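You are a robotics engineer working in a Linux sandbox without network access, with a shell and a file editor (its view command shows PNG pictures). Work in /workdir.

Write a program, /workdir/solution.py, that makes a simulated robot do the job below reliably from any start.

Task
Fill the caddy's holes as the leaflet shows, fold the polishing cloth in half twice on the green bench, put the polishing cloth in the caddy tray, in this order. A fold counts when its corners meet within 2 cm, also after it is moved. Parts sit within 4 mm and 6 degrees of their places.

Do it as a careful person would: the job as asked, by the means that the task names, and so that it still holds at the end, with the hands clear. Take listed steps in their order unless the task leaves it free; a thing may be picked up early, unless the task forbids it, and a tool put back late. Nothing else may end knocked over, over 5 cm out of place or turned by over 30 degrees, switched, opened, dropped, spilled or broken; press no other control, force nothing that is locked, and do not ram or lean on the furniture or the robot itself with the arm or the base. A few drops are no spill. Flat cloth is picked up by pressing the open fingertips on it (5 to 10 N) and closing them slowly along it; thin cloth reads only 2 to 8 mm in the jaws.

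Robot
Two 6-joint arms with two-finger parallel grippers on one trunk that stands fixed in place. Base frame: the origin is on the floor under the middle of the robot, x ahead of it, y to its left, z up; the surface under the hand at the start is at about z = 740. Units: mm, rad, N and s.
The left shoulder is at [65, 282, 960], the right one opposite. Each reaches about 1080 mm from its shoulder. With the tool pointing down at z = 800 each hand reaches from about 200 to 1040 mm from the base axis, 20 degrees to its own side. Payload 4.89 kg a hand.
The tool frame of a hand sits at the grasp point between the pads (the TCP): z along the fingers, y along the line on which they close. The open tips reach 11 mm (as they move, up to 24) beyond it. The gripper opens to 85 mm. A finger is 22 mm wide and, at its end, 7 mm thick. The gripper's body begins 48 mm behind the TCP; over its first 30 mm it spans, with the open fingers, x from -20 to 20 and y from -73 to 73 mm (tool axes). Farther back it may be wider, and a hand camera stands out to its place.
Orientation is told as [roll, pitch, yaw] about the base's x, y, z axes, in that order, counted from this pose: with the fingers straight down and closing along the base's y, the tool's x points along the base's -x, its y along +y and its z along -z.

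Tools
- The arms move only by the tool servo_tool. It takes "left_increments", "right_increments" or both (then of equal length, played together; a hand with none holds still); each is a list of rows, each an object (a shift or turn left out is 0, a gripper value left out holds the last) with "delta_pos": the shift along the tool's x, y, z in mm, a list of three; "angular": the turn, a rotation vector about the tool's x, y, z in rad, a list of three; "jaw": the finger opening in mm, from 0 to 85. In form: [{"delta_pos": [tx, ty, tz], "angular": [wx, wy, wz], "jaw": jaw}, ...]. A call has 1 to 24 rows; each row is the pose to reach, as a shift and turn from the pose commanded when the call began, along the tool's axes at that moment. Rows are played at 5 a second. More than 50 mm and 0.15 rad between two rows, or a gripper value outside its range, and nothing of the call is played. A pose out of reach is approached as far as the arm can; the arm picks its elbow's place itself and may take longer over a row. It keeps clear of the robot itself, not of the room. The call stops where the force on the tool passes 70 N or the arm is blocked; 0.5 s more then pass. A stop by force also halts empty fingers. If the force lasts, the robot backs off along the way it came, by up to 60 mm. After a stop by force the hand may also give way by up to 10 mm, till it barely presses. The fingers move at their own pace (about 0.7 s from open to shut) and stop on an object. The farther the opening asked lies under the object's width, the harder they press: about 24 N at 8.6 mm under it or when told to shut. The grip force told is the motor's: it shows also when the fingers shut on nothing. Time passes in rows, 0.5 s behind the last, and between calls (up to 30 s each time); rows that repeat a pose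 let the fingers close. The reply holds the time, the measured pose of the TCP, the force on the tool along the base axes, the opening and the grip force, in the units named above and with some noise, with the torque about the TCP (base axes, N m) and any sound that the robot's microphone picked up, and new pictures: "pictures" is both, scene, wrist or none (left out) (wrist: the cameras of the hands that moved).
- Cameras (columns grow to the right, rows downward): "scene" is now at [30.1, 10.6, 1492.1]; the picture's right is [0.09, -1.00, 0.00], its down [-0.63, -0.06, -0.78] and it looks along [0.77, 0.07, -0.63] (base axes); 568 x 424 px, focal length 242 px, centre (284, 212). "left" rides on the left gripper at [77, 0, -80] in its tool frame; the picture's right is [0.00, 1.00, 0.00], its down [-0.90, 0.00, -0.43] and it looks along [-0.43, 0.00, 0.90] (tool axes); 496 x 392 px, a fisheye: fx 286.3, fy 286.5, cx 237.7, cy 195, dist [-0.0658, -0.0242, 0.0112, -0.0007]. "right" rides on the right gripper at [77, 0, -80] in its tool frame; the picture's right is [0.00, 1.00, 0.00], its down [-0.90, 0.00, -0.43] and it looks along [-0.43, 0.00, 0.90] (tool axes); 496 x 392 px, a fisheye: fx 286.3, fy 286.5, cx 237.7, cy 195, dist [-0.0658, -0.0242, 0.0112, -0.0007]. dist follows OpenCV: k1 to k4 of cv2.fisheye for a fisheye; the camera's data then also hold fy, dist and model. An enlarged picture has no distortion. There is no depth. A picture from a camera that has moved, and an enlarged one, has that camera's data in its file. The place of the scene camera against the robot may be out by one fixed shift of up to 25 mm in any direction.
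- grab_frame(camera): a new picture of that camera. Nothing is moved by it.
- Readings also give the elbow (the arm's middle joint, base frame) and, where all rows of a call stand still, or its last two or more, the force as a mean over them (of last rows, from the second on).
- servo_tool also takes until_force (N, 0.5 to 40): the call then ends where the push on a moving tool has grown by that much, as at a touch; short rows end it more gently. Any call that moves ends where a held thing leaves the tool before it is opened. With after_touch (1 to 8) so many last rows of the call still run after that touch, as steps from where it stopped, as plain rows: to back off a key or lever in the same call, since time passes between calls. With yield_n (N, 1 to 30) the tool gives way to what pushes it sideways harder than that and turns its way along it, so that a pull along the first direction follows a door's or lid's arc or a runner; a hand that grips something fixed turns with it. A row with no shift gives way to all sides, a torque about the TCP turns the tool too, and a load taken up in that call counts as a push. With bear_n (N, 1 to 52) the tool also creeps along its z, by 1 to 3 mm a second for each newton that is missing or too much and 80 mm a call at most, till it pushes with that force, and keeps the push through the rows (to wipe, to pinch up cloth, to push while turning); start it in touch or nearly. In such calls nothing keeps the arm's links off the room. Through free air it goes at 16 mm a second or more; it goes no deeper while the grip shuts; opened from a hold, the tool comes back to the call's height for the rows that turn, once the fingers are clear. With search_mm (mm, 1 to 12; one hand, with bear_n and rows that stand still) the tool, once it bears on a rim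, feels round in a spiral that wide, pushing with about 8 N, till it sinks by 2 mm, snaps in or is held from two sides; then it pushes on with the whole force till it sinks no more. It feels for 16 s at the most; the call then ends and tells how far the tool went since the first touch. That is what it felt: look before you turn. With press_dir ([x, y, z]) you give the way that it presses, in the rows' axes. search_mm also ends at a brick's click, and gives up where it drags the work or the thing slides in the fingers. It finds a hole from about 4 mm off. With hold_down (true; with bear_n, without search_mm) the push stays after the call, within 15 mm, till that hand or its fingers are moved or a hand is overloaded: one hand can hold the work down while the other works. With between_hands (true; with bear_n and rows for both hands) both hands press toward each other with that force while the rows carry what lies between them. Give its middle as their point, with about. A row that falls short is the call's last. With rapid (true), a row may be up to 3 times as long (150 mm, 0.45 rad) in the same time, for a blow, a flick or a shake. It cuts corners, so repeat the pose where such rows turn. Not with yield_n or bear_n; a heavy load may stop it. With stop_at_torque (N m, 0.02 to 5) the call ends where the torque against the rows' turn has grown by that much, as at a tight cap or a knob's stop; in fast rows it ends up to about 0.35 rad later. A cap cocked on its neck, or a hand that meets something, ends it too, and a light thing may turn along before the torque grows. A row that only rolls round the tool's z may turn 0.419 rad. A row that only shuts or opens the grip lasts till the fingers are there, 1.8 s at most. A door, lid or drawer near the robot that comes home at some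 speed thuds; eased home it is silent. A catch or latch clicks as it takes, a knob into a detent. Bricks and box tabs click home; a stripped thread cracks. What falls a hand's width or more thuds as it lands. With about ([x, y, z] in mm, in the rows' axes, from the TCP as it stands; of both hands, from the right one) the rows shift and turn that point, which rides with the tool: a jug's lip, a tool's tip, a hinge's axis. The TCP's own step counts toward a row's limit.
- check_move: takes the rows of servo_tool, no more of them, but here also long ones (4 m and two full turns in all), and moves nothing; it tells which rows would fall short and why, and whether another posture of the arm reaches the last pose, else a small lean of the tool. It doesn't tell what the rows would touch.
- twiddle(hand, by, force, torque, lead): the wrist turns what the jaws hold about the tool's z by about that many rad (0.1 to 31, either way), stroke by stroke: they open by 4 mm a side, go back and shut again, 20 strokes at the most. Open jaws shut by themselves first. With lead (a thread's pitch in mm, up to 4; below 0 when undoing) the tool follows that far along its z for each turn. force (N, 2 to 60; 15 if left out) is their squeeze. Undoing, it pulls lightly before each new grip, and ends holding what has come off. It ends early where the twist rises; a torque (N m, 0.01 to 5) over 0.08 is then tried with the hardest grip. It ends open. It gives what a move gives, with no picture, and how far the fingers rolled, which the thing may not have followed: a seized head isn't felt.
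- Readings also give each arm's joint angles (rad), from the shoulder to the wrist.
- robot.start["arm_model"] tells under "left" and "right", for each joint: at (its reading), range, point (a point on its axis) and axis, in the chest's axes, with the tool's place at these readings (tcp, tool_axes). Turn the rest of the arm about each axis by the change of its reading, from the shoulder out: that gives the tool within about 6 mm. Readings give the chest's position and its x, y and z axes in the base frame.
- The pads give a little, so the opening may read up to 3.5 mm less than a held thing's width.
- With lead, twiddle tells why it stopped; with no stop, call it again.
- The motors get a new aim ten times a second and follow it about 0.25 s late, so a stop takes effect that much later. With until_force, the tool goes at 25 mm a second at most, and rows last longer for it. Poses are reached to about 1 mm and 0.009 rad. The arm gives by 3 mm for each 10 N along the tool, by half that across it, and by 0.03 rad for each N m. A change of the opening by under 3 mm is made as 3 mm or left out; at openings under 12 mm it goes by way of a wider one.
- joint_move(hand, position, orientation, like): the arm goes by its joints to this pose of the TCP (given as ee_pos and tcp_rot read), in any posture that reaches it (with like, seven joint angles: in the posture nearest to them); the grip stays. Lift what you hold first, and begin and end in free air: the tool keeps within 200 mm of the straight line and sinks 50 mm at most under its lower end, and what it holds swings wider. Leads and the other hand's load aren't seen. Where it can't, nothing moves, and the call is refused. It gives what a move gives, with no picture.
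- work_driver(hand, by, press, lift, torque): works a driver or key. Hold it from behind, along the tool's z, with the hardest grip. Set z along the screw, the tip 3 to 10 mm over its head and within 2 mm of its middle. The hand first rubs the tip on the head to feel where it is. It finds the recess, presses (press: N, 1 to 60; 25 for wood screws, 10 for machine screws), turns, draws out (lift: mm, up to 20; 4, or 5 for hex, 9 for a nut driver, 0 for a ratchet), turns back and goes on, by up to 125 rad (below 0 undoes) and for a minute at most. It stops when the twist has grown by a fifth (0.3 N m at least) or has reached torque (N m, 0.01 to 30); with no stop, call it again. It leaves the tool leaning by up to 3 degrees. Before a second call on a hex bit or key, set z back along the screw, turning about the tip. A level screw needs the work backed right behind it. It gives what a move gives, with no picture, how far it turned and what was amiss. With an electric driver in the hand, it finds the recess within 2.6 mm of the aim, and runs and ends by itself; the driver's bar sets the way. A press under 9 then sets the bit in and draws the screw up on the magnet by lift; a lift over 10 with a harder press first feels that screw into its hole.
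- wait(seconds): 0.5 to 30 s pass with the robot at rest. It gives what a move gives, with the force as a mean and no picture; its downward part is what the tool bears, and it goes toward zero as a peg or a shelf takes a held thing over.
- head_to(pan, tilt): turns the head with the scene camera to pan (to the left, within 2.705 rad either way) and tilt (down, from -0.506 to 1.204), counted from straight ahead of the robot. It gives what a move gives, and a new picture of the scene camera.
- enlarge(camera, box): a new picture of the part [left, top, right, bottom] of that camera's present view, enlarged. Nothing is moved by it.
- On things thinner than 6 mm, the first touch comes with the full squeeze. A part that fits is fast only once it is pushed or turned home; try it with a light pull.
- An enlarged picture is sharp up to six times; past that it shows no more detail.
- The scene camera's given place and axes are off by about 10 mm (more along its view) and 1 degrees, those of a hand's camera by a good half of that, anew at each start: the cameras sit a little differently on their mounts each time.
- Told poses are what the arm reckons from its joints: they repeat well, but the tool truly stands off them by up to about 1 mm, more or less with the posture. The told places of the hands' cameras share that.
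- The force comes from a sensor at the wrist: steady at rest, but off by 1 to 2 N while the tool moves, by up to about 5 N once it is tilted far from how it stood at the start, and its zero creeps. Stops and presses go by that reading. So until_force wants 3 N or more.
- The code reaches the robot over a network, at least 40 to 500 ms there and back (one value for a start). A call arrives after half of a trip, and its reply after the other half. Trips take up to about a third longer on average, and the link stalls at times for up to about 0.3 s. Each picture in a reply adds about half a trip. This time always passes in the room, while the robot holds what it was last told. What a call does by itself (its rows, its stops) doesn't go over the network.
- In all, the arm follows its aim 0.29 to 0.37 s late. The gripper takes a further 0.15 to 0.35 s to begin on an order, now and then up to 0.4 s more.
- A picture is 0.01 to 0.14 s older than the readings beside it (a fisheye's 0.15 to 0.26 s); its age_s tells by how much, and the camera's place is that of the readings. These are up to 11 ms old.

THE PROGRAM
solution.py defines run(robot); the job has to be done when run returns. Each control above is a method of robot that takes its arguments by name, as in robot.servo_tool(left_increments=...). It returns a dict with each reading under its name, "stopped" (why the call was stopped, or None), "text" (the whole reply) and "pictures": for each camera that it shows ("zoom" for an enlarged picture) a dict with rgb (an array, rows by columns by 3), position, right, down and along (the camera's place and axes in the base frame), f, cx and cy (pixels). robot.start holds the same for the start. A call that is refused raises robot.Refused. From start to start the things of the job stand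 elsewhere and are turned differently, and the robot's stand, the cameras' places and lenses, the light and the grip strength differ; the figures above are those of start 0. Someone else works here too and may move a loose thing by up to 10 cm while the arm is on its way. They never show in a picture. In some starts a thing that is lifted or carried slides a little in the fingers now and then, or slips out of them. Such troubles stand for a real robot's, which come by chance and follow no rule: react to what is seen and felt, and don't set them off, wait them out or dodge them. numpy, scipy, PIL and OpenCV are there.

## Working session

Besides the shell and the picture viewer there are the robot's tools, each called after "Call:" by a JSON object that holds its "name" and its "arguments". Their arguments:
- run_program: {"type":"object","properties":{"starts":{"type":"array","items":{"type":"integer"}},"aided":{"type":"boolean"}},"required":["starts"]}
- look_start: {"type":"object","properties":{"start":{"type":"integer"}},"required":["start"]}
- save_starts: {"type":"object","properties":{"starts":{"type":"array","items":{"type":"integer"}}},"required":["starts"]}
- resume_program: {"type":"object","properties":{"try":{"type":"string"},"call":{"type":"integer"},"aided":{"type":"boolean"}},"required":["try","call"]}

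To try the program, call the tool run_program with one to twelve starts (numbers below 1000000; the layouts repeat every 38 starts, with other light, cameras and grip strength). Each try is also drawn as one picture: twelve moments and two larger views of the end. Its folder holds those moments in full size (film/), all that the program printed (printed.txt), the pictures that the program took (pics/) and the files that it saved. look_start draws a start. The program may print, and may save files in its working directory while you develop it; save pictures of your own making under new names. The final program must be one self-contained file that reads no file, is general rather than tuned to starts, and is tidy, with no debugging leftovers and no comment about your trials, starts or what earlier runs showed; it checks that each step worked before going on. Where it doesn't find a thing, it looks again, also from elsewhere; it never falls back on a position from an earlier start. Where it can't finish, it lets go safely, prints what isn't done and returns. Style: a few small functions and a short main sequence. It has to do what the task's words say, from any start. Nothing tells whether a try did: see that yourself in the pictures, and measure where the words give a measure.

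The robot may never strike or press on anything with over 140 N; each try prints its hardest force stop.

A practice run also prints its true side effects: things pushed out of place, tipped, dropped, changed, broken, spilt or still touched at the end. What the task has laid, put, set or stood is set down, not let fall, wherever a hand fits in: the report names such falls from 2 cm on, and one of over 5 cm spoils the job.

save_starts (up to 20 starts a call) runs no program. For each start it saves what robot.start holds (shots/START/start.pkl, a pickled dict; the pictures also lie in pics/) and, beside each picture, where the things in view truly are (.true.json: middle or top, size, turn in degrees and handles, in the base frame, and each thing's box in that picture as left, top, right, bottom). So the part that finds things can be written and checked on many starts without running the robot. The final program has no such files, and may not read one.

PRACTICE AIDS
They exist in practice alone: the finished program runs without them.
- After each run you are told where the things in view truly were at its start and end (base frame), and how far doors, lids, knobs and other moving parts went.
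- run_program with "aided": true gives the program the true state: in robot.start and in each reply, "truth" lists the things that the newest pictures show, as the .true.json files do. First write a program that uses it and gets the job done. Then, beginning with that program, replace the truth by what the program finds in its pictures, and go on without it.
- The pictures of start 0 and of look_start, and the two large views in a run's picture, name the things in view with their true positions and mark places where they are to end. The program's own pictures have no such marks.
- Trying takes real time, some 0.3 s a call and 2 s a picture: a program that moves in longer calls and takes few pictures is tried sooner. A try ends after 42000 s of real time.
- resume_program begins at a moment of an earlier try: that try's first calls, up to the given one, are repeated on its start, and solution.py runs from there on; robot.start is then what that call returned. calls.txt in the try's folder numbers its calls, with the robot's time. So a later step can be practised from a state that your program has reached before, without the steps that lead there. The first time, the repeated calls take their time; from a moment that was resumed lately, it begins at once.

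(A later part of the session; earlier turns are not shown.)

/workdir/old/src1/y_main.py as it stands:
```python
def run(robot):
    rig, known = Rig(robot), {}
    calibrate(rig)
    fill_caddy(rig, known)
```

```bash
cd /workdir; sed -n 330,630p src/g_cloth.py
```

```text
    rig.jaws(corners, [0] * 3)
    [TIPS(rig, hand) for hand in corners]
    for hand, corner in corners.items():
        if not rig.holds(hand):
            raise Trouble("the fingers have missed the cloth")
        rig.grips[hand] = relative(scooping(hand, brinks[hand] + BITE, 0.9, 0), corner)  # as it is to be laid down


def release(rig, hands, way=(0, 0, -50)):
    """Opens the jaws while a lower finger stays where it is, and draws them off this way of their own, then up."""
    if hands:
        rig.jaws(hands, [12] * 2)
        rig.rows({hand: [{"jaw": 12 + by, "delta_pos": [0, 0.6 * by * rig.pose(hand).R[2, 1], 0]}
                         for by in (6, 12, 18, 18)] for hand in hands})
        rig.move({hand: [leaned(hand, Pose(rig.pose(hand).at(way) + z * UP, rig.pose(hand).R))
                         for z in (0, 100)] for hand in hands}, 20)


# ---------------------------------------------------------------- spreading the cloth

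def span_of(poses):
    return norm(poses["left"].at(TIP) - poses["right"].at(TIP))


def abreast(centre, span, angle, yaws=None, tilt=0):
    """Both hands' poses, with the fingertips span apart on a line square to the heading angle."""
    across = turn(angle)[:, 1] * span / 2
    headings = [angle] * 2 if yaws is None else yaws + np.radians([90, -90])
    return {hand: leaned(hand, slanted(hand, centre + side * across, own, tilt))
            for (hand, side), own in zip(SIDE.items(), headings)}


def together(stops):
    return {hand: [stop[hand] for stop in stops] for hand in stops[0]}


def hoist_route(site, poses, span):
    """The way up to where the cloth hangs free, on which the hands keep their distance."""
    left, right = (poses[hand].at(TIP) for hand in HANDS)
    start = np.r_[(left + right) / 2 + 110 * UP, wrap(heading(left - right) - np.pi / 2),
                  [angles(hand, poses[hand])[2] for hand in HANDS]]
    end = np.r_[site.front + 25, site.right + 160, BENCH + CLOTH + 30, np.radians([0, -90, 90])]
    return [abreast(q[:3], span, q[3], q[4:]) for q in np.linspace(start, end, 5)]


def walk(rig, frame, span, way, step=30, tilt=0, **options):
    """Takes the fingertips abreast through the (x, z) of a frame."""
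    stops = [abreast(frame.at((x, 0, z)), span, heading(frame.R[:, 0]), tilt=tilt) for x, z in way]
    return rig.move(together(stops), step, **options)


def hang(rig, site, wanted=0):
    """Hangs the cloth from both hands, which part to the wanted span if it allows. Gives the span."""
    span = min(span_of(rig.poses()) - 6, 335)
    rig.move(together(hoist_route(site, rig.poses(), span)), 35)
    if span < wanted:
        middle = Pose(np.mean([pose.at(TIP) for pose in rig.poses().values()], 0), np.eye(3))
        taut = walk(rig, middle, wanted, [(0, 0)], 2, until_force=3)
        span = span_of(rig.poses()) - 12 * taut
        LOG('SPAN',span,taut)
    ZOOM(rig, (site.front + 20, site.right + 165, BENCH + 170), 190)
    return span


def lay_by_two(rig, site, span):
    """Lowers the cloth before the bench and draws it up over the edge, so that its lowest corners trail."""
    frame = Pose(np.array([site.front, site.right + max(span / 2, 150), BENCH]), np.eye(3))
    end = 325 if span < CLOTH else 265
    walk(rig, frame, span, ((-80, CLOTH + 20), (-80, 150), (end - 140, 150), (end, 10)))


def lay_by_one(rig, site, hand):
    """Hangs the cloth from one hand, so that it falls open, and trails it over the edge and across the bench."""
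    middle = np.array([site.front, site.right + 220, BENCH]) + TIP
    way = [rig.pose(hand).shifted(150 * UP)]
    way += [tool(middle + (x, y * SIDE[hand], z), -SIDE[hand] * np.pi / 2)
            for x, y, z in ((-60, -150, 430), (-60, -150, 320), (150, -130, 310), (270, 150, 50), (290, 180, 10))]
    rig.move(aside(rig))
    rig.move({hand: [leaned(hand, stop) for stop in way]}, 35)


def set_down(rig, site):
    """Lays the cloth on the bench if it is held up, and lifts the hands clear."""
    for _ in range(3):
        with contextlib.suppress(Trouble):  # it may slip from a hand on the way
            release(rig, [hand for hand in HANDS if not rig.holds(hand) or rig.pose(hand).p[2] < BENCH + 60],
                    (0, 0, -17))
            if len(holders(rig)) == 2:
                lay_by_two(rig, site, hang(rig, site))
            elif holders(rig):
                lay_by_one(rig, site, *holders(rig))
            return release(rig, holders(rig))
    raise Trouble("the cloth cannot be laid down")


def open_edge(sheet, site):
    """The two near corners, by hand, if the cloth lies more or less open."""
    edges = [(np.inf, {})]
    for a, b in itertools.permutations(sheet.corners, 2):
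        edge, ahead = {"left": a, "right": b}, unit(np.cross(a.p - b.p, UP))
        short = abs(CLOTH - norm(a.p - b.p))
        if (sheet.cover > 0.62 and short < 70 and ahead[0] > 0.5 and ((sheet.outline - a.p) @ ahead).min() > -35
                and all(can_pinch(site, hand, hem_pinch(hand, edge[hand])) for hand in HANDS)):
            edges.append((a.doubt + b.doubt + 2 * short, edge))
    return min(edges, key=lambda edge: edge[0])[1]


def smooth(rig, corner):
    """One fingertip holds the cloth down while the other strokes a dog ear out."""
    hand = "left" if corner.inward[1] < 0 else "right"
    pose = min((spun(behind(corner, 35, 0), angle) for angle in (-np.pi / 2, np.pi / 2)), key=lambda pose: twist(hand, pose))
    pose = spun(pose, 0.06, np.cross(UP, corner.inward), TIP)
    LOG('SMOOTH',corner.p,corner.inward*100)
    hover(rig, {hand: [leaned(hand, pose.shifted(z * UP)) for z in (120, 30)]}, jaw=0)
    rig.move({hand: [leaned(hand, pose)]}, 4, until_force=4)
    outward = -corner.inward @ rig.pose(hand).R
    rig.rows({hand: [{}] * 4 + [{"jaw": jaw, "delta_pos": (jaw / 2 * outward).tolist()}
                                for jaw in (*range(12, 37, 4), 36, 36)]}, bear_n=4)
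    TIPS(rig, hand)
    rig.rise([hand], 90)


def candidates(rig, sheet):
    """Places for the free hand; first those likeliest to be true corners, the sharp ones that have trailed."""
    corners = sorted(sheet.corners, key=lambda corner: corner.doubt + 0.5 * corner.p[0])
    if not holders(rig):
        return corners + [corner_at(sheet.outline, i, np.inf) for i in range(0, len(sheet.outline), 20)]
    held = rig.pose(*holders(rig)).p
    if sheet.cover > 0.55:
        corners.sort(key=lambda corner: corner.doubt + 0.2 * corner.p[0] + 0.5 * abs(norm(corner.p - held) - 280))
    elif corners and norm(corners[0].p - held) > 380:  # folded right along its diagonal, two corners would lie as one
        tip = norm(sheet.outline - corners[0].p, axis=1).argmin()
        return [corner_at(sheet.outline, (tip + k) % len(sheet.outline), np.inf) for k in (-60, 60)] + corners
    return corners


def next_corner(rig, site, sheet, hand):
    """The best place that the free hand can take without meeting the other one."""
    for corner in candidates(rig, sheet):
        pinch = tip_pinch(hand, corner)
        stops = [{**rig.poses(), hand: pose} for pose in (pinch.pose, behind(corner, 45, 85))]
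        stops += hoist_route(site, stops[0], span_of(stops[0]) - 6)
        if can_pinch(site, hand, pinch) and (not holders(rig) or min(apart(stop, pinch.opening) for stop in stops) > 12):
            return corner
    if not holders(rig):
        raise Trouble("the cloth is out of reach")


def hand_over(rig, site, sheet, hand, doubts):
    """The free hand takes the corner that has trailed, the cloth is laid out anew, and the surer corner is kept."""
    if corner := next_corner(rig, site, sheet, hand):
        doubts[hand] = min(pinch_up(rig, site, hand, corner, tip_pinch).doubt, 200)
    if len(holders(rig)) == 2:
        lay_by_two(rig, site, hang(rig, site, CLOTH - 42))
        keeper, loser = sorted(HANDS, key=doubts.get)
        doubts[keeper] += 60  # a corner that is held for long gets twisted
        release(rig, [loser])
        return
    for keeper in holders(rig):
        if doubts[keeper] == np.inf:  # even trailed towards it, the cloth has stayed out of the free hand's reach
            release(rig, [keeper])
        else:
            lay_by_one(rig, site, keeper)
            doubts[keeper] += 0 if corner else np.inf


def spread(rig, site, centre):
    """Works hand over hand till the cloth is open, then lays it out by an edge till it lies flat.
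    Gives the frame in the middle of its near edge."""
    doubts, lays = {}, 0
    for _ in range(18):
        free = [hand for hand in HANDS if hand not in holders(rig)]
        hand = free[0 if centre[1] > -60 else -1]
        sheet = see_cloth(rig, site, hand, centre)
        if edge := open_edge(sheet, site):
            release(rig, holders(rig))
            if sheet.cover > 0.75 and is_neat(flattened(edge), CLOTH, 14, 40):
                for ear in filter(None, (corner.flat for corner in sheet.corners)):
                    smooth(rig, ear)
                return frame_of(flattened(edge))
        lays = lays + 1 if edge and lays < 2 else 0  # a tuck that outlasts two of these has to be hung out
        if lays:
            for hand, corner in edge.items():
                pinch_up(rig, site, hand, corner, hem_pinch)
            lay_by_two(rig, site, hang(rig, site))
            release(rig, HANDS)
        else:
            hand_over(rig, site, sheet, hand, doubts)
        centre = (site.front + 180, site.right + 190) if lays or holders(rig) else sheet.outline.mean(0)
    raise Trouble("the cloth does not come to lie flat")


# ---------------------------------------------------------------- folding the cloth

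def fold(rig, site, frame, width, overhang):
    """Hangs the cloth by the corners of the edge along the frame's y, draws half of it onto the bench, aslant,
    and lays the held corners on the free ones. Gives the frame between them."""
    edge, front = slide_edge_out(rig, site, frame, width, overhang)
    clamp(rig, edge, {hand: np.array([front, corner.p[1] - 11 * SIDE[hand], BENCH]) for hand, corner in edge.items()},
          60 if width == CLOTH else 0)
    span = hang(rig, site) + 3
    frame = Pose(np.array([site.front + 105, site.right + 60 + width / 2, BENCH]), turn(-np.pi / 6))
    walk(rig, frame, span, ((-235, CLOTH + 20), (-235, 215), (105, 215), (170, 165), (120, 155)), 25)
    frame = frame_of(edge_in(rig.views(HANDS), site, frame, width, 60))
    walk(rig, frame, span, [(82, 103), (50, 57)], 15, tilt=0.6)
    free = edge_in(rig.views(HANDS), site, frame, width, 25)
    frame, half = frame_of(free), (chord(edge) + chord(free)) / 4
    rig.move({hand: [leaned(hand, holding(Pose(frame.at((x, side * half, z)), frame.R), rig.grips[hand]))
                     for x, z in ((14, 33), (2, 16))] for hand, side in SIDE.items()}, 10)
    [TIPS(rig, hand) for hand in HANDS]
    release(rig, HANDS, (40, 0, -7))
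    return frame


def fold_twice(rig, site, frame):
    """Gives the frame at the stack of all four corners."""
    frame = fold(rig, site, frame, CLOTH, 13)
    end_on = Pose(np.array([site.front + 30, site.right + 185 + CLOTH / 4, BENCH]), turn(-np.pi / 2))
    frame = slide_out(rig, site, Pose(frame.at((0, -CLOTH / 2, 0)), frame.R), 1, end_on, 20)
    frame = fold(rig, site, Pose(frame.at((CLOTH / 4, 0, 0)), frame.R @ turn(np.pi / 2)), CLOTH / 2, 21)
    return Pose(frame.at((0, CLOTH / 4, 0)), frame.R @ turn(-np.pi / 2))


# ---------------------------------------------------------------- stowing the cloth

def tray_route(site, caddy, grip):
    """The right hand's way of trailing the folded cloth along that diagonal of the tray which suits best."""
    options = []
    for angle, skew, steeper in itertools.product((45, 135, 225, 315), (0, -12, 12), (0, 0.2, 0.4, 0.55)):
        frame = joined(caddy, Pose(np.array(TRAY), turn(np.radians(angle + skew))))
        way = [holding(Pose(frame.at((x, 0, z)), frame.R), grip) for x, z in ((75, 240), (85, 195), (0, 110), (-92, 10))]
        way = [spun(pose, steeper, frame.R[:, 1], (0, 0, tips(0))) for pose in way]
        route = [leaned("right", pose) for pose in way]
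        gap = min(clearance("right", pose, 18, site.points) for pose in route)
        options.append((max(12 - gap, 0) + 5 * steeper + abs(skew) / 8 + twist("right", route[-1])
                        + 20 * sum(not reaches("right", pose) for pose in route + way[-1:]), route, angle, skew, steeper, gap))
    LOG('TRAY',*[(round(o[0],1),*o[2:]) for o in sorted(options, key=lambda o: o[0])[:1]])
    return min(options, key=lambda option: option[0])[1]


def stow(rig, site, caddy, frame):
    """Takes the folded cloth by its four corners and lays it in the tray."""
    goal = Pose(np.array([site.front - 33, site.right + 100, BENCH]), turn(-0.94))
    stack = corner_of(slide_out(rig, site, frame, 0.5, goal, 5))
    front = front_in(close_look(rig, "right", stack), site, stack.p[1])
    clamp(rig, {"right": Pose(stack.p, turn(heading(stack.inward)))},
          {"right": xyz(stack.p + (front - stack.p[0]) / stack.inward[0] * stack.inward, BENCH)})
    route = tray_route(site, caddy, rig.grips["right"])
    here = rig.pose("right")
    lift = [here.shifted(x * stack.inward + z * UP) for x, z in ((0, 30), (100, 180), (100, 340))]
    rig.move({"right": [leaned("right", pose) for pose in lift + [route[0].shifted(100 * UP)]]}, 35)
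    ZOOM(rig, route[0].p, 160)
    rig.move({"right": route}, 20)
    release(rig, ["right"])
    ZOOM(rig, caddy.at(TRAY), 110)


def check_stowed(rig, site, caddy):
    sheet = see_folded(rig, site, "right", Pose(caddy.at(TRAY - xyz((CLOTH, CLOTH)) / 4), caddy.R), 0.5)[0]
    LOG('STOWED',np.abs(caddy.local(sheet.outline) - TRAY)[:, :2].max())
    if np.abs(caddy.local(sheet.outline) - TRAY)[:, :2].max() > 108:
        raise Trouble("the cloth does not lie within the tray")


def unstow(rig, site, caddy):
    """Takes the cloth from the tray back to the bench."""
    poses = [tool(caddy.at(TRAY) + TIP, yaw) for yaw in np.arange(-1.6, 1.6, 0.2)]
    pose = leaned("right", max(poses, key=lambda pose: clearance("right", pose, 44, site.points)))
    hover(rig, {"right": [leaned("right", pose.shifted(z * UP)) for z in (200, 80)]}, jaw=44)
    if not pinched(rig, "right", Pinch(pose, 44, 0)):
        raise Trouble("the fingers have missed the cloth")
    rig.move({"right": [leaned("right", pose.shifted(400 * UP))]}, 30)
    set_down(rig, site)


def pack_cloth(rig, known):
    for _ in range(ATTEMPTS):
        scene = survey(rig, known, ())
        site = find_site(scene)
        site = site._replace(front=front_in(rig.view("left"), site, site.right + 170))
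        LOG('SITE',*site[:2]);_pickle.dump((tuple(site),tuple(scene.places[CADDY.name])),open('site.pkl','wb'))
        try:
            centre, caddy = MAP_POINTS[largest(scene.cloth)].mean(0), scene.places[CADDY.name]
            if norm(centre - caddy.at(TRAY)) < 100:
                unstow(rig, site, caddy)
                continue
            frame = fold_twice(rig, site, spread(rig, site, centre))
            stow(rig, site, survey(rig, known, ()).places[CADDY.name], frame)
            return check_stowed(rig, site, survey(rig, known, ()).places[CADDY.name])
        except Trouble as trouble:
            print(f"Trying again: {trouble}")
            set_down(rig, site)
    raise Trouble("the cloth does not lie folded in the tray")
```

```bash
cd /workdir; cat src/y_main.py src/z_dev.py src/x_base.py src/x4.py
```

```text
# ---------------------------------------------------------------- the job

def check_parts(rig, known):
    scene = survey(rig, known, PARTS)
    for part in PARTS:
        if not is_seated(scene, part):
            raise Trouble(f"the {part.name} has left its hole")


def run(robot):
    rig, known = Rig(robot), {}
    try:
        calibrate(rig)
        fill_caddy(rig, known)
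        pack_cloth(rig, known)
        check_parts(rig, known)
    except Trouble as trouble:
        print(f"Not done: {trouble}")
        with contextlib.suppress(Trouble):
            withdraw(rig)
    with contextlib.suppress(Trouble):
        rig.move(aside(rig))
import time as _time, pickle as _pickle, builtins as _b, traceback as _tb
np.set_printoptions(precision=1,suppress=True,linewidth=200)
_log=open('log.txt','w')
def LOG(*a):
    _b.print(*[round(float(x),2) if isinstance(x,(float,np.floating)) else x for x in a],file=_log,flush=True)
def print(*a):
    LOG('PRINT',*a)
TRUTH={}
class _Spy:
    def __init__(s,robot):
        s._r=robot;s.start=robot.start;s.Refused=robot.Refused;s.n=0;s.t0=_time.time();s.last={}
        s.see(robot.start)
    def see(s,r):
        for t in r.get('truth') or []:
            TRUTH[t['name']]=t
            if 'centre' not in t: continue
            if 'own_corners' in t:
                d=(np.array(t['own_corners']).astype(int).tolist(),t['lies_open'],t['top_z'])
            else: d=(t['centre'],t.get('yaw'),t.get('tilt'))
            if s.last.get(t['name'])!=d: LOG('      TRUE',t['name'],*d)
            s.last[t['name']]=d
    def __getattr__(s,name):
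        def f(**k):
            try: r=getattr(s._r,name)(**k)
            except s.Refused as e:
                LOG('REFUSED',name,e);raise
            s.n+=1
            hs=[h for h in HANDS if h+'_increments' in k and name!='check_move']
            o={a:b for a,b in k.items() if 'increments' not in a and a!='press_dir'}
            extra=[l for l in r['text'].split('\n') if not l.startswith(('left_','right_','chest','head','time_s','left joints','right joints','truth')) and 'has an f' not in l]
            LOG(f"  #{s.n} {name[:5]} t={r.get('time_s')}/{_time.time()-s.t0:.0f}",*[f"{h[0].upper()}{len(k[h+'_increments'])} {r[h+'_ee_pos']} {np.degrees(r[h+'_tcp_rot']).round().astype(int)} F{r[h+'_wrist_force']} w{r[h+'_grip_width']} g{r[h+'_gripper_force']:.0f}".replace(', ',' ') for h in hs],o or '',*[e.replace('the force on the tool changed by as much as was asked','touch').replace("; the commanded pose now lies on the row's line, as far along as the tool got",'')[:230] for e in extra])
            s.see(r)
            return r
        return f
_run=run
def run(robot):
    spy=_SC['spy']=_Spy(robot)
    try: _run(spy)
    except Exception: LOG('CRASH',_tb.format_exc());_b.print('CRASH',_tb.format_exc()[-70:])
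    _b.print('real',round(_time.time()-spy.t0))
_fit_mounts=fit_mounts
def fit_mounts(shots):
    r=_fit_mounts(shots);LOG('mounts',r);_pickle.dump(r[0],open('mounts.pkl','wb'));return r
_SC={}
def ZOOM(rig,P,half=250):
    if 'c' not in _SC: _SC['c']=View(rig.call('grab_frame',camera='scene')['pictures']['scene'])
    c=_SC['c'];P=np.array(P,float);u,v=c.pixels(P);r=half*c.picture['f']/((P-c.eye)@c.axes[2])
    im=rig.call('enlarge',camera='scene',box=[int(max(0,u-r*1.33)),int(max(0,v-r)),int(min(568,u+r*1.33)),int(min(424,v+r))])['pictures']['zoom']['rgb']
    cv2.imwrite(f'my_{rig.robot.n:04d}z.jpg',im[...,::-1])
_sheet_in=sheet_in
def sheet_in(view,centre,*a):
    _SC['v']=view,centre;return _sheet_in(view,centre,*a)
def _mark(view,c,N,cell,corners):
    im=view.plan(c,N,cell)[::-1,::-1,::-1].copy()
    px=lambda p:(int(N-(p[1]-c[1])/cell),int(N-(p[0]-c[0])/cell))
    for k in corners:
        cv2.line(im,px(k.p),px(k.p-20*cell*k.inward),(255,255,255),2);cv2.putText(im,f'{k.doubt:.0f}',px(k.p+cell*(-24*k.inward+(-6,10,0))),0,0.7,(255,255,255),2)
    t=TRUTH.get('polishing cloth')
    if t:
        for i,p in enumerate(t['own_corners']): cv2.circle(im,px(p),3,(0,0,255),-1);cv2.putText(im,str(i),px(np.array(p)+0.15*(c-p)),0,0.7,(0,0,200),2)
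    return im
def SHEET(rig,sheet):
    view,centre=_SC['v'];c=xyz((sheet.outline.min(0)+sheet.outline.max(0))/2,centre[2]);N=260
    im=_mark(view,c,N,1.0,[k for k in sheet.corners if k.doubt<95])
    cv2.putText(im,f'{sheet.cover:.2f}',(5,N*2-72),0,0.8,(255,255,255),2)
    cv2.imwrite(f'my_{rig.robot.n:04d}s.jpg',im[65:-65])
    LOG('SHEET',sheet.cover,*[f'({k.p[0]:.0f},{k.p[1]:.0f}) d{k.doubt:.0f}' for k in sheet.corners if k.doubt<95])
def CLOSE(point,near):
    view=_SC['v'][0]
    _SC['k']=_SC.get('k',0)+1
    cv2.imwrite(f'my_{_SC["spy"].n:04d}_{_SC["k"]:02d}c.jpg',_mark(view,xyz(point,742),160,0.4,near)[40:-40])
    t=TRUTH.get('polishing cloth')
    LOG('CLOSE',point[:2],*[f'({k.p[0]:.0f},{k.p[1]:.0f}) d{k.doubt:.0f} off{np.sort(norm((np.array(t["own_corners"])-k.p)[:,:2],axis=1))[:2].round() if t else 0}' for k in near])
def TIPS(rig,h):
    im=rig.call('enlarge',camera=h,box=[128,150,348,315])['pictures']['zoom']['rgb']
    cv2.imwrite(f'my_{rig.robot.n:04d}t.jpg',im[...,::-1])
def PEER(rig,site,frame,length):
    sheet,frame=see_folded(rig,site,'left',frame,length)
    cs={'left':frame} if length<1 else {'right':frame,'left':Pose(frame.at((0,frame.local(sheet.outline)[:,1].max(),0)),frame.R@turn(-np.pi/2))}
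    hover(rig,{h:[leaned(h,behind(corner_of(c),-55,z)) for z in (120,35)] for h,c in cs.items()},jaw=85)
    for (h,c),v in zip(cs.items(),rig.views(list(cs))):
        u,w=v.pixels(c.at((20,20,0)))
        pic=rig.call('enlarge',camera=h,box=[int(max(0,u-100)),int(max(0,w-75)),int(min(496,u+100)),int(min(392,w+75))])['pictures']['zoom']
        cv2.imwrite(f'my_{rig.robot.n:04d}p.jpg',pic['rgb'][...,::-1])
        _pickle.dump((pic,v.picture,rig.mounts[h],tuple(c),length,h,TRUTH.get('polishing cloth')),open(f'peer_{rig.robot.n:04d}.pkl','wb'))
def _traced(name):
    f=globals()[name]
    def g(*a,**k):
        LOG('ENTER',name,*[getattr(x,'__name__',x) for x in a if isinstance(x,str) or callable(x)])
        r=f(*a,**k);LOG('EXIT',name);return r
    globals()[name]=g
for _n in 'pinch_up lay_by_two lay_by_one fold stow slide_out clamp smooth slide_edge_out'.split(): _traced(_n)

_fold=fold
def fold(rig,site,frame,width,*a):
    fr=_fold(rig,site,frame,width,*a);t=TRUTH.get('polishing cloth')
    if t: LOG('FOLDED',width,fr.local(np.array(t['own_corners'],float)).round().astype(int).tolist())
    return fr
def own():
    return np.array(TRUTH['polishing cloth']['own_corners'],float)
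def inward(C,k):
    return unit((unit(C[(k+1)%4]-C[k])+unit(C[k-1]-C[k]))*(1,1,0))
def hz(rig,h,P,half):
    c=rig.view(h);P=np.array(P,float);u,v=c.pixels(P);r=half*c.picture['f']/norm(P-c.eye)
    im=rig.call('enlarge',camera=h,box=[int(max(0,u-r*1.33)),int(max(0,v-r)),int(min(496,u+r*1.33)),int(min(392,v+r))])['pictures']['zoom']['rgb']
    cv2.imwrite(f'my_{rig.robot.n:04d}h.jpg',im[...,::-1])
def hv(rig,hs=HANDS):
    for h,v in zip(hs,rig.views(hs)): cv2.imwrite(f'my_{rig.robot.n:04d}{h[0]}.jpg',v.rgb[110:380,60:420,::-1])
def tr(f,*a,**k):
    try: return f(*a,**k)
    except Trouble as t: LOG('TROUBLE',t)
def mounts(rig,run):
    rig.mounts=_pickle.load(open(f'/workdir/runs/{run}/mounts.pkl','rb'))
def resumed(robot,run):
    rig=Rig(robot);rig.call('wait',seconds=0.5);mounts(rig,run)
    a,b=_pickle.load(open(f'/workdir/runs/{run}/site.pkl','rb'))
    return rig,Site(a[0]-9*(run<"039"),*a[1:]),Pose(*b)
def knowing(caddy):
    return {CADDY.name:caddy,**{p.name:hole(p,caddy) for p in PARTS}}
def tipzoom(rig,h):
    im=rig.call('enlarge',camera=h,box=[158,150,318,270])['pictures']['zoom']['rgb']
    cv2.imwrite(f'my_{rig.robot.n:04d}h.jpg',im[...,::-1])
def scrape(rig,hand,point,inward,depth=22,opening=40,tilt=0.0,bear=7,pics=False):
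    s=min((1,-1),key=lambda s:twist(hand,tool(point,heading(inward)-s*np.pi/2)))
    pose=tool(xyz(point+(depth-opening/2)*inward,BENCH+6+tips(opening)),heading(inward)-s*np.pi/2)
    pose=spun(pose,tilt,np.cross(inward,UP),(0,0,tips(opening)))
    rig.move({hand:[pose.shifted(30*UP)]},20,jaw=opening)
    rig.move({hand:[pose]},5,until_force=6)
    rig.rows({hand:[{}]*5},bear_n=bear)
    for ws in ([np.arange(opening-4,11,-4.),[8,4,0,0,0,0]] if pics else [list(np.arange(opening-4,3,-4.))+[0]*4]):
        w0=rig.width(hand)
        rig.rows({hand:[{'jaw':float(w),'delta_pos':((w0-w)/2*inward@pose.R).tolist()} for w in ws]},bear_n=bear)
        if pics: tipzoom(rig,hand)
def run(robot):
    rig,site,caddy=resumed(robot,'091_start20')
    known=knowing(caddy)
    frame=frame_of({'left':Corner(np.array([759.,383,742]),0),'right':Corner(np.array([637.,112,742]),0)})
    try:
        frame=fold_twice(rig,site,frame)
        stow(rig, site, survey(rig, known, ()).places[CADDY.name], frame)
        check_stowed(rig, site, survey(rig, known, ()).places[CADDY.name])
    except Trouble as t: print(t)
```

```bash
cd /workdir; cat src/a_head.py src/b_models.py src/c_view.py src/e_rig.py
```

```text
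"""Packs the polishing kit: four parts go into the caddy's holes, then the cloth is spread,
folded twice and laid in the tray. Lengths are in mm, angles in rad, in the base frame."""
import contextlib
import itertools
from collections import namedtuple

import cv2
import numpy as np
from scipy.ndimage import gaussian_filter1d
from scipy.optimize import least_squares
from scipy.spatial.transform import Rotation

BENCH = 740.0
HANDS = ("left", "right")
SIDE = {"left": 1, "right": -1}
UP = np.array([0.0, 0.0, 1.0])
norm = np.linalg.norm


class Trouble(Exception):
    """A step did not work."""


# ---------------------------------------------------------------- geometry

class Pose(namedtuple("Pose", "p R")):
    """A position and a rotation matrix."""

    def at(self, points):
        return np.asarray(points, float) @ self.R.T + self.p

    def local(self, points):
        return (points - self.p) @ self.R

    def shifted(self, by):
        return Pose(self.p + by, self.R)


def joined(outer, inner):
    return Pose(outer.at(inner.p), outer.R @ inner.R)


def relative(outer, pose):
    return Pose(outer.local(pose.p), outer.R.T @ pose.R)


def turn(angle, axis=UP):
    return Rotation.from_rotvec(angle * np.asarray(axis, float)).as_matrix()


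def xyz(point, z=0.0):
    return np.array([point[0], point[1], z], float)


def unit(v):
    return v / (norm(v, axis=-1, keepdims=True) + 1e-9)


def heading(v):
    return np.arctan2(v[1], v[0])


def wrap(angle):
    return (angle + np.pi) % (2 * np.pi) - np.pi


def tool(point, yaw=0.0, pitch=0.0):
    """A hand's pose. With no yaw and pitch the fingers point down and close along y."""
    return Pose(np.array(point, float), turn(yaw) @ turn(np.pi + pitch, (0, 1, 0)))


# ---------------------------------------------------------------- what the things look like
# A shape is a list of convex pieces, each with its colour; its origin is the middle of its foot.

GREEN, WOOD = (70, 110, 85), (205, 175, 140)


def ring(radius, z, x=0.0, y=0.0):
    a = np.linspace(0, 2 * np.pi, 48, endpoint=False)
    return np.c_[x + radius * np.cos(a), y + radius * np.sin(a), np.full(len(a), z)]


def oblong(length, width, z, x=0.0, y=0.0):
    return np.array([[x + i * length / 2, y + j * width / 2, z]
                     for i, j in ((-1, -1), (1, -1), (1, 1), (-1, 1))])


def lathe(*bands):
    """A round shape from bands (lower z, its radius, upper z, its radius, colour)."""
    return [(np.r_[ring(r0, z0), ring(r1, z1)], colour) for z0, r0, z1, r1, colour in bands]


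def caddy_shape():
    """The outer box, the tray's floor, the rims, the rack and the rack's four holes."""
    shade = (120, 95, 68)
    pieces = [(np.r_[oblong(220, 303, 0), oblong(220, 303, RIM)], shade),
              (oblong(204, 209, FLOOR, y=TRAY[1]), (175, 155, 115)),
              (oblong(220, 8, RIM, y=-147.5), WOOD), (oblong(220, 86, RIM, y=RACK), WOOD)]
    pieces += [(oblong(8, 303, RIM, x), WOOD) for x in (-106, 106)]
    pieces += [(ring(radius, RIM, x, RACK), shade) for radius, x in ((23, -79), (15, -31), (28, 24))]
    return pieces + [(oblong(38, 72, RIM, 83, RACK), shade)]


def block_shape():
    """The cork block, and its faces, of which the upper one shows lighter."""
    corners = np.r_[oblong(36, 70, 0), oblong(36, 70, 45)]
    return [(corners, (135, 90, 52))] + [(corners[axis == end], (195, 140, 88)) for axis in corners.T for end in set(axis)]


RIM, FLOOR, RACK, TRAY = 28.0, 6.0, 108.5, (0.0, -39.0, 6.0)

# period: the turn after which a thing looks the same again (0 if it is round); width: between
# the jaws; grip: the height at which it is held; hole: its place along the caddy's rack.
Thing = namedtuple("Thing", "name period width grip hole shape")
CADDY = Thing("caddy", 2 * np.pi, None, None, None, caddy_shape())
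PARTS = (  # in the leaflet's order
    Thing("shellac bottle", 0, 44, 76, -79, lathe(
        (0, 22, 28, 22, (50, 75, 45)), (28, 22, 67.5, 22, (200, 195, 175)),
        (67.5, 22, 75, 22, (85, 50, 22)), (75, 22, 90, 10, (100, 55, 20)),
        (100.5, 12.5, 116, 12.5, (35, 35, 38)))),
    Thing("oil dropper", 0, 28, 62, -31, lathe(
        (0, 14, 61.5, 14, (180, 185, 185)), (61.5, 14, 72, 8, (190, 195, 195)),
        (71.5, 8.5, 83.5, 8.5, (150, 35, 35)), (83.5, 3.5, 102, 2, (140, 28, 28)))),
    Thing("beeswax jar", 0, 56, 50, 24, lathe(
        (0, 27, 11.5, 27, (140, 150, 140)), (11.5, 27, 41.5, 27, (28, 65, 45)),
        (41.5, 28, 52.5, 28, (100, 85, 25)), (52.5, 28, 54, 26.5, (165, 125, 35)))),
    Thing("cork block", np.pi, 70, 43, 83, block_shape()),
)


# ---------------------------------------------------------------- pictures

class View:
    """A picture and its camera, whose pose is corrected by a shift and a turn of its mount."""

    def __init__(self, picture, mount=np.zeros(6)):
        self.picture, self.rgb = picture, picture["rgb"]
        told = np.array([picture["right"], picture["down"], picture["along"]])
        self.eye = picture["position"] + mount[:3] @ told
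        self.axes = turn(1.0, mount[3:]) @ told

    def pixels(self, points):
        x, y, z = np.moveaxis((points - self.eye) @ self.axes.T, -1, 0)
        lens = self.picture
        if lens.get("model") == "fisheye":
            r = np.hypot(x, y) + 1e-9
            angle = np.arctan2(r, z)
            scale = angle * np.polyval([*lens["dist"][::-1], 1], angle ** 2) / r
        else:
            scale = 1 / np.maximum(z, 1.0)
        return np.stack([lens["cx"] + lens["f"] * x * scale,
                         lens["cy"] + lens.get("fy", lens["f"]) * y * scale], -1)

    def plan(self, centre, cells, cell, image=None):
        """The picture cast onto the level plane around centre; rows run along x, columns along y."""
        image = self.rgb if image is None else image
        coarser = cell * self.picture["f"] / norm(centre - self.eye)
        if coarser > 1.3:
            image = cv2.GaussianBlur(image, None, 0.4 * coarser)
        x, y = np.mgrid[-cells:cells + 1, -cells:cells + 1] * cell
        where = self.pixels(centre + np.dstack([x, y, 0 * x])).astype(np.float32)
        return cv2.remap(image, where, None, cv2.INTER_LINEAR)

    def cast(self, points, z):
        """Where the lines of sight through the points meet the level z."""
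        rays = points - self.eye
        return self.eye + rays * (z - self.eye[2]) / np.minimum(rays[..., 2:], -1.0)


def draw(view, shape, pose, centre, cell, ground):
    """What View.plan would show around centre if the shape stood at this pose."""
    pieces = [(pose.at(points), colour) for points, colour in shape]
    solids = [(points, colour) for points, colour in pieces if np.ptp(points[:, 2]) > 1 and len(points) > 4]
    base = solids[0][0][:, 2].min()
    tops = [(points, colour) for points, colour in pieces if np.ptp(points[:, 2]) < 1 and points[0, 2] > base + 1]
    if (view.eye - centre) @ pose.R[:, 2] < 0:
        solids.reverse()
    pieces = [(view.cast(points, centre[2]) - centre, colour) for points, colour in solids + tops]
    cells = int(min(max(np.abs(points).max() for points, _ in pieces) / cell, 400)) + 6
    size = 2 * cells + 1
    image = np.full((3 * size, 3 * size, 3), ground, np.uint8)
    for points, colour in pieces:
        corners = np.round(((points[:, 1::-1] / cell + cells) * 3 + 1) * 16).astype(np.int32)
        cv2.fillConvexPoly(image, cv2.convexHull(corners), colour, shift=4)
    return cv2.resize(image, (size, size), interpolation=cv2.INTER_AREA)


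def edges(image):
    """Colour gradients, about 1 long at any clear edge whatever the light."""
    level = cv2.GaussianBlur(np.log(image.astype(np.float32) + 15), None, 1.0)
    level -= 0.6 * level.mean(2, keepdims=True)
    slopes = [cv2.Sobel(level, -1, i, 1 - i, scale=0.125) for i in (0, 1)]
    size = np.sqrt((slopes[0] ** 2 + slopes[1] ** 2).sum(2, keepdims=True) + 0.04 ** 2)
    return [slope / size for slope in slopes]


def summit(before, best, after):
    """The offset of a parabola's top from the middle one of three values."""
    return np.clip(0.5 * (after - before) / max(2 * best - before - after, 1e-6), -1, 1)


def foot(shape, pose):
    """How high a shape's lowest point is over the bench."""
    return min(pose.at(points)[:, 2].min() for points, _ in shape) - BENCH


def match(view, shape, pose, reach, cell, ground=None):
    """Slides the shape by up to reach to where its edges fit best: (fit from 0 to 1, pose)."""
    ground = ground or (WOOD if foot(shape, pose) > 2 else GREEN)
    centre = pose.at(np.mean([points.mean(0) for points, _ in shape], 0) * UP)
    model = edges(draw(view, shape, pose, centre, cell, ground))
    steps = int(reach / cell) + 1
    seen = edges(view.plan(centre, len(model[0]) // 2 + steps, cell))
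    shown = view.plan(centre, len(model[0]) // 2, cell, np.ones(view.rgb.shape[:2], np.float32))
    weight = np.square(model).sum((0, 3))
    fit = sum(cv2.matchTemplate(a, b, cv2.TM_CCORR) for a, b in zip(seen, model))
    fit /= max((weight * shown).sum(), 0.6 * weight.sum())
    i, j = np.add(np.unravel_index(fit[1:-1, 1:-1].argmax(), (2 * steps - 1,) * 2), 1)
    best = np.array([i + summit(*fit[i - 1:i + 2, j]), j + summit(*fit[i, j - 1:j + 2])])
    return float(fit[i, j]), pose.shifted(xyz((best - steps) * cell))


def best_fit(fits):
    return max(fits, key=lambda fit: fit[0])


def spun(pose, angle, axis=UP, pivot=(0, 0, 0)):
    """The pose turned about one of its own points."""
    R = turn(angle, axis) @ pose.R
    return Pose(pose.at(pivot) - R @ pivot, R)


STANDING = Pose(np.zeros(3), np.eye(3))


def upright(pose):
    return pose.R[2, 2] > 0.99


def refine(view, thing, pose, cells):
    """Fits place and turn on ever finer grids: (fit, pose)."""
    points = np.vstack([points for points, _ in thing.shape])
    middle = (0, 0, points[:, 2].max() / 2)
    for cell in cells:
        if thing.period or not upright(pose):
            step = 1.5 * cell / norm(points - middle, axis=1).max()
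            fits = [match(view, thing.shape, spun(pose, k * step, UP, middle), 4 * cell, cell)
                    for k in range(-2, 3)]
            k = 1 + int(np.argmax([fit for fit, _ in fits[1:-1]]))
            rest = summit(*[fit for fit, _ in fits[k - 1:k + 2]])
            pose = spun(fits[k][1], rest * step, UP, middle)
        fit, pose = match(view, thing.shape, pose, 4 * cell, cell)
    return fit, pose


def placings(thing, spot, stances, step):
    """The different poses, this many degrees apart, that a thing can take on a spot."""
    return [joined(Pose(spot, turn(yaw)), stance) for stance in stances
            for yaw in np.arange(0, (thing.period if upright(stance) else 2 * np.pi) + 1e-6, np.radians(step))]


def search(view, thing, centre, reach, stances=(STANDING,)):
    """The best fit of a thing that rests within reach of centre: (fit, pose)."""
    cell, tile, step = (7, 300, 6) if thing is CADDY else (3, 130, 15)
    count = round(reach / tile)
    fits = [match(view, thing.shape, pose, tile / 2 + cell, cell)
            for i, j in itertools.product(range(-count, count + 1), repeat=2)
            for pose in placings(thing, xyz(centre, BENCH) + (i * tile, j * tile, 0), stances, step)]
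    fits.sort(key=lambda fit: -fit[0])
    return best_fit(refine(view, thing, pose, (cell, cell / 2)) for _, pose in fits[:6])


# ---------------------------------------------------------------- the arms

def arm_plane(hand, pose):
    """The heading of the plane in which the arm lies, how far the arm is stretched (at most 817)
    and the way from the wrist to the joint before it."""
    wrist = pose.at((0, 0, -242)) - (60, 420 * SIDE[hand], 960)
    azimuth = heading(wrist) + SIDE[hand] * np.arcsin(134 / max(norm(wrist[:2]), 134))
    lateral = turn(azimuth)[:, 1]
    link = -100 * unit(np.cross(pose.R[:, 2], lateral))
    return azimuth, norm(wrist + link + 134 * SIDE[hand] * lateral), link


def angles(hand, pose):
    """Roll, pitch and yaw of a hand; the yaw is the one that the wrist gets to without winding up."""
    roll, pitch, yaw = Rotation.from_matrix(pose.R @ tool(UP).R.T).as_euler("xyz")
    azimuth = arm_plane(hand, pose)[0]
    return np.array([roll, pitch, azimuth + wrap(yaw - azimuth)])


def orientation(roll_pitch_yaw):
    return Rotation.from_euler("xyz", roll_pitch_yaw).as_matrix() @ tool(UP).R


def twist(hand, pose):
    """How far the wrist is turned from its middle."""
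    return abs(wrap(heading(-pose.R[:, 0]) - arm_plane(hand, pose)[0]))


def cramped(hand, pose):
    """Whether the wrist is so near to its shoulder that the arm would meet the trunk."""
    return norm(pose.at((0, 0, -242))[:2] - (60, 420 * SIDE[hand])) < 295


def reaches(hand, pose):
    return arm_plane(hand, pose)[1] < 803 and twist(hand, pose) < 2.7 and not cramped(hand, pose)


def leaned(hand, pose):
    """The pose, leant about the fingertips as little as the arm's reach requires."""
    axis = turn(arm_plane(hand, pose)[0])[:, 1] * (1 if cramped(hand, pose) else -1)
    for lean in np.arange(0, 0.9, 0.03):
        leant = spun(pose, lean, axis, (0, 0, tips(0))).shifted(11 * np.sin(lean) * UP)
        if arm_plane(hand, leant)[1] < 803 and not cramped(hand, leant):
            break
    return leant


def tips(jaw):
    """How far the fingertips reach beyond the TCP."""
    return 24 - 13 * (jaw / 85) ** 3


def body(hand, pose, jaw):
    """A hand with its camera and wrist, taken as a few balls: (centres, radii)."""
    end = tips(jaw)
    balls = np.array([(0, 0, -242, 56), (0, 0, -242, 54), (0, 0, -170, 45), (0, 0, -115, 42), (0, 0, -72, 24),
                      (86, 0, -98, 34)]
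                     + [(x, side * y, z, r) for side in (-1, 1) for x, y, z, r in (
                         (-6, jaw / 2 + 4, end - 5, 5), (6, jaw / 2 + 4, end - 5, 5),
                         (0, jaw / 2 + 9, end - 25, 12), (0, jaw / 2 + 16, end - 50, 18), (0, 48, -66, 22))])
    centres = pose.at(balls[:, :3])
    centres[0] += arm_plane(hand, pose)[2]
    return centres, balls[:, 3]


def clearance(hand, pose, jaw, points):
    """The least gap between a hand and the points."""
    centres, radii = body(hand, pose, jaw)
    return (norm(centres[:, None] - points, axis=2).min(1) - radii).min()


def apart(poses, jaw):
    """The least gap between the two hands or, as seen from above, between a wrist and the other arm."""
    (a, radii), (b, _) = (body(hand, poses[hand], jaw) for hand in HANDS)
    arms = np.r_[np.linspace(a[1], (65, 282, 0), 16) - b[1], np.linspace(b[1], (65, -282, 0), 16) - a[1]]
    return min((norm(a[:, None] - b, axis=2) - radii - radii[:, None]).min(), norm(arms[:, :2], axis=1).min() - 110)


def steps(routes, step):
    """The hands' poses at short, common steps along their routes."""
    stops = np.array([[np.r_[pose.p, angles(hand, pose)] for pose in route]
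                      for hand, route in routes.items()]).swapaxes(0, 1)
    path = []
    for a, b in zip(stops, stops[1:]):
        count = max(norm((b - a)[:, :3], axis=1).max() / step, np.abs(b - a)[:, 3:].sum(1).max() / 0.14)
        path += list(np.linspace(a, b, int(count) + 2)[1:])
    return [{hand: Pose(q[:3], orientation(q[3:])) for hand, q in zip(routes, stop)} for stop in path]


def row(base, pose, jaw):
    change = relative(base, pose)
    return {"delta_pos": change.p.tolist(), "angular": Rotation.from_matrix(change.R).as_rotvec().tolist(),
            **({} if jaw is None else {"jaw": float(jaw)})}


class Rig:
    """The robot, with its latest readings."""

    def __init__(self, robot):
        self.robot, self.now = robot, dict(robot.start)
        self.mounts = {hand: np.zeros(6) for hand in HANDS}
        self.grips = {}

    def call(self, control, **arguments):
        try:
            reply = getattr(self.robot, control)(**arguments)
        except self.robot.Refused as refusal:
            raise Trouble(f"the robot refused: {refusal}") from refusal
        self.now.update(reply)
        return reply

    def pose(self, hand):
        return Pose(np.array(self.now[hand + "_ee_pos"], float), orientation(self.now[hand + "_tcp_rot"]))

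    def poses(self):
        return {hand: self.pose(hand) for hand in HANDS}

    def width(self, hand):
        return self.now[hand + "_grip_width"]

    def wrench(self, hand):
        return np.array([self.now[hand + "_wrist_force"], self.now[hand + "_moment"]]) * [[1], [1000]]

    def holds(self, hand):
        """Whether the jaws press on a thing or are kept ajar by cloth."""
        return self.width(hand) > 0.2 and (self.width(hand) < 9 or self.now[hand + "_gripper_force"] > 5)

    def rows(self, rows, **options):
        return self.call("servo_tool", **{hand + "_increments": rows[hand] for hand in rows}, **options)

    def jaws(self, hands, openings, **options):
        self.rows({hand: [{"jaw": float(w)} for w in openings] for hand in hands}, **options)

    def can_move(self, routes):
        rows = {hand + "_increments": [row(self.pose(hand), pose, None) for pose in routes[hand]] for hand in routes}
        return "fall short" not in self.call("check_move", **rows)["text"]

    def move(self, routes, step=45, jaw=None, **options):
        """Takes the hands in step through their lists of poses. Tells whether a touch ended the move."""
        loaded = [hand for hand in routes if jaw is None and self.holds(hand)]
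        bases = self.poses()
        path = steps({hand: [bases[hand], *route] for hand, route in routes.items()}, step)
        while path:
            leg = path[:24]
            rows = {hand: [row(bases[hand], stop[hand], jaw) for stop in leg] for hand in routes}
            stopped = self.rows(rows, **options)["stopped"]
            if not stopped:
                bases, path = leg[-1], path[24:]
            elif "left the tool" in stopped and all(map(self.holds, loaded)):  # loose cloth has slid off a finger
                bases = self.poses()
                done = np.argmin([sum(norm(stop[hand].p - bases[hand].p) for hand in routes) for stop in leg])
                path = path[max(done, 1):]
            elif "until_force" in options:
                return True
            else:
                raise Trouble(stopped)
        return False

    def rise(self, hands, by, step=30):
        self.move({hand: [self.pose(hand).shifted(by * UP)] for hand in hands}, step)

    def views(self, hands):
        """Pictures from these hands' cameras, taken once they are at rest."""
        pictures = self.rows({hand: [{}] for hand in hands}, pictures="wrist")["pictures"]
        return [View(pictures[hand], self.mounts[hand]) for hand in hands]

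    def view(self, hand):
        return self.views([hand])[0]


def parked(hand):
    return tool((540, 520 * SIDE[hand], 1120))


def approach(rig, poses, jaw=85):
    """Brings open hands down to these poses from above; a hand that has none gets out of the way."""
    routes = {hand: [parked(hand)] * 2 for hand in HANDS}
    for hand, pose in poses.items():
        here = rig.pose(hand).p
        above = pose.shifted(0.25 * (here - pose.p))
        routes[hand] = [Pose(xyz(above.p, max(above.p[2], BENCH + 190)), pose.R), pose]
    rig.move(routes, jaw=jaw)
```

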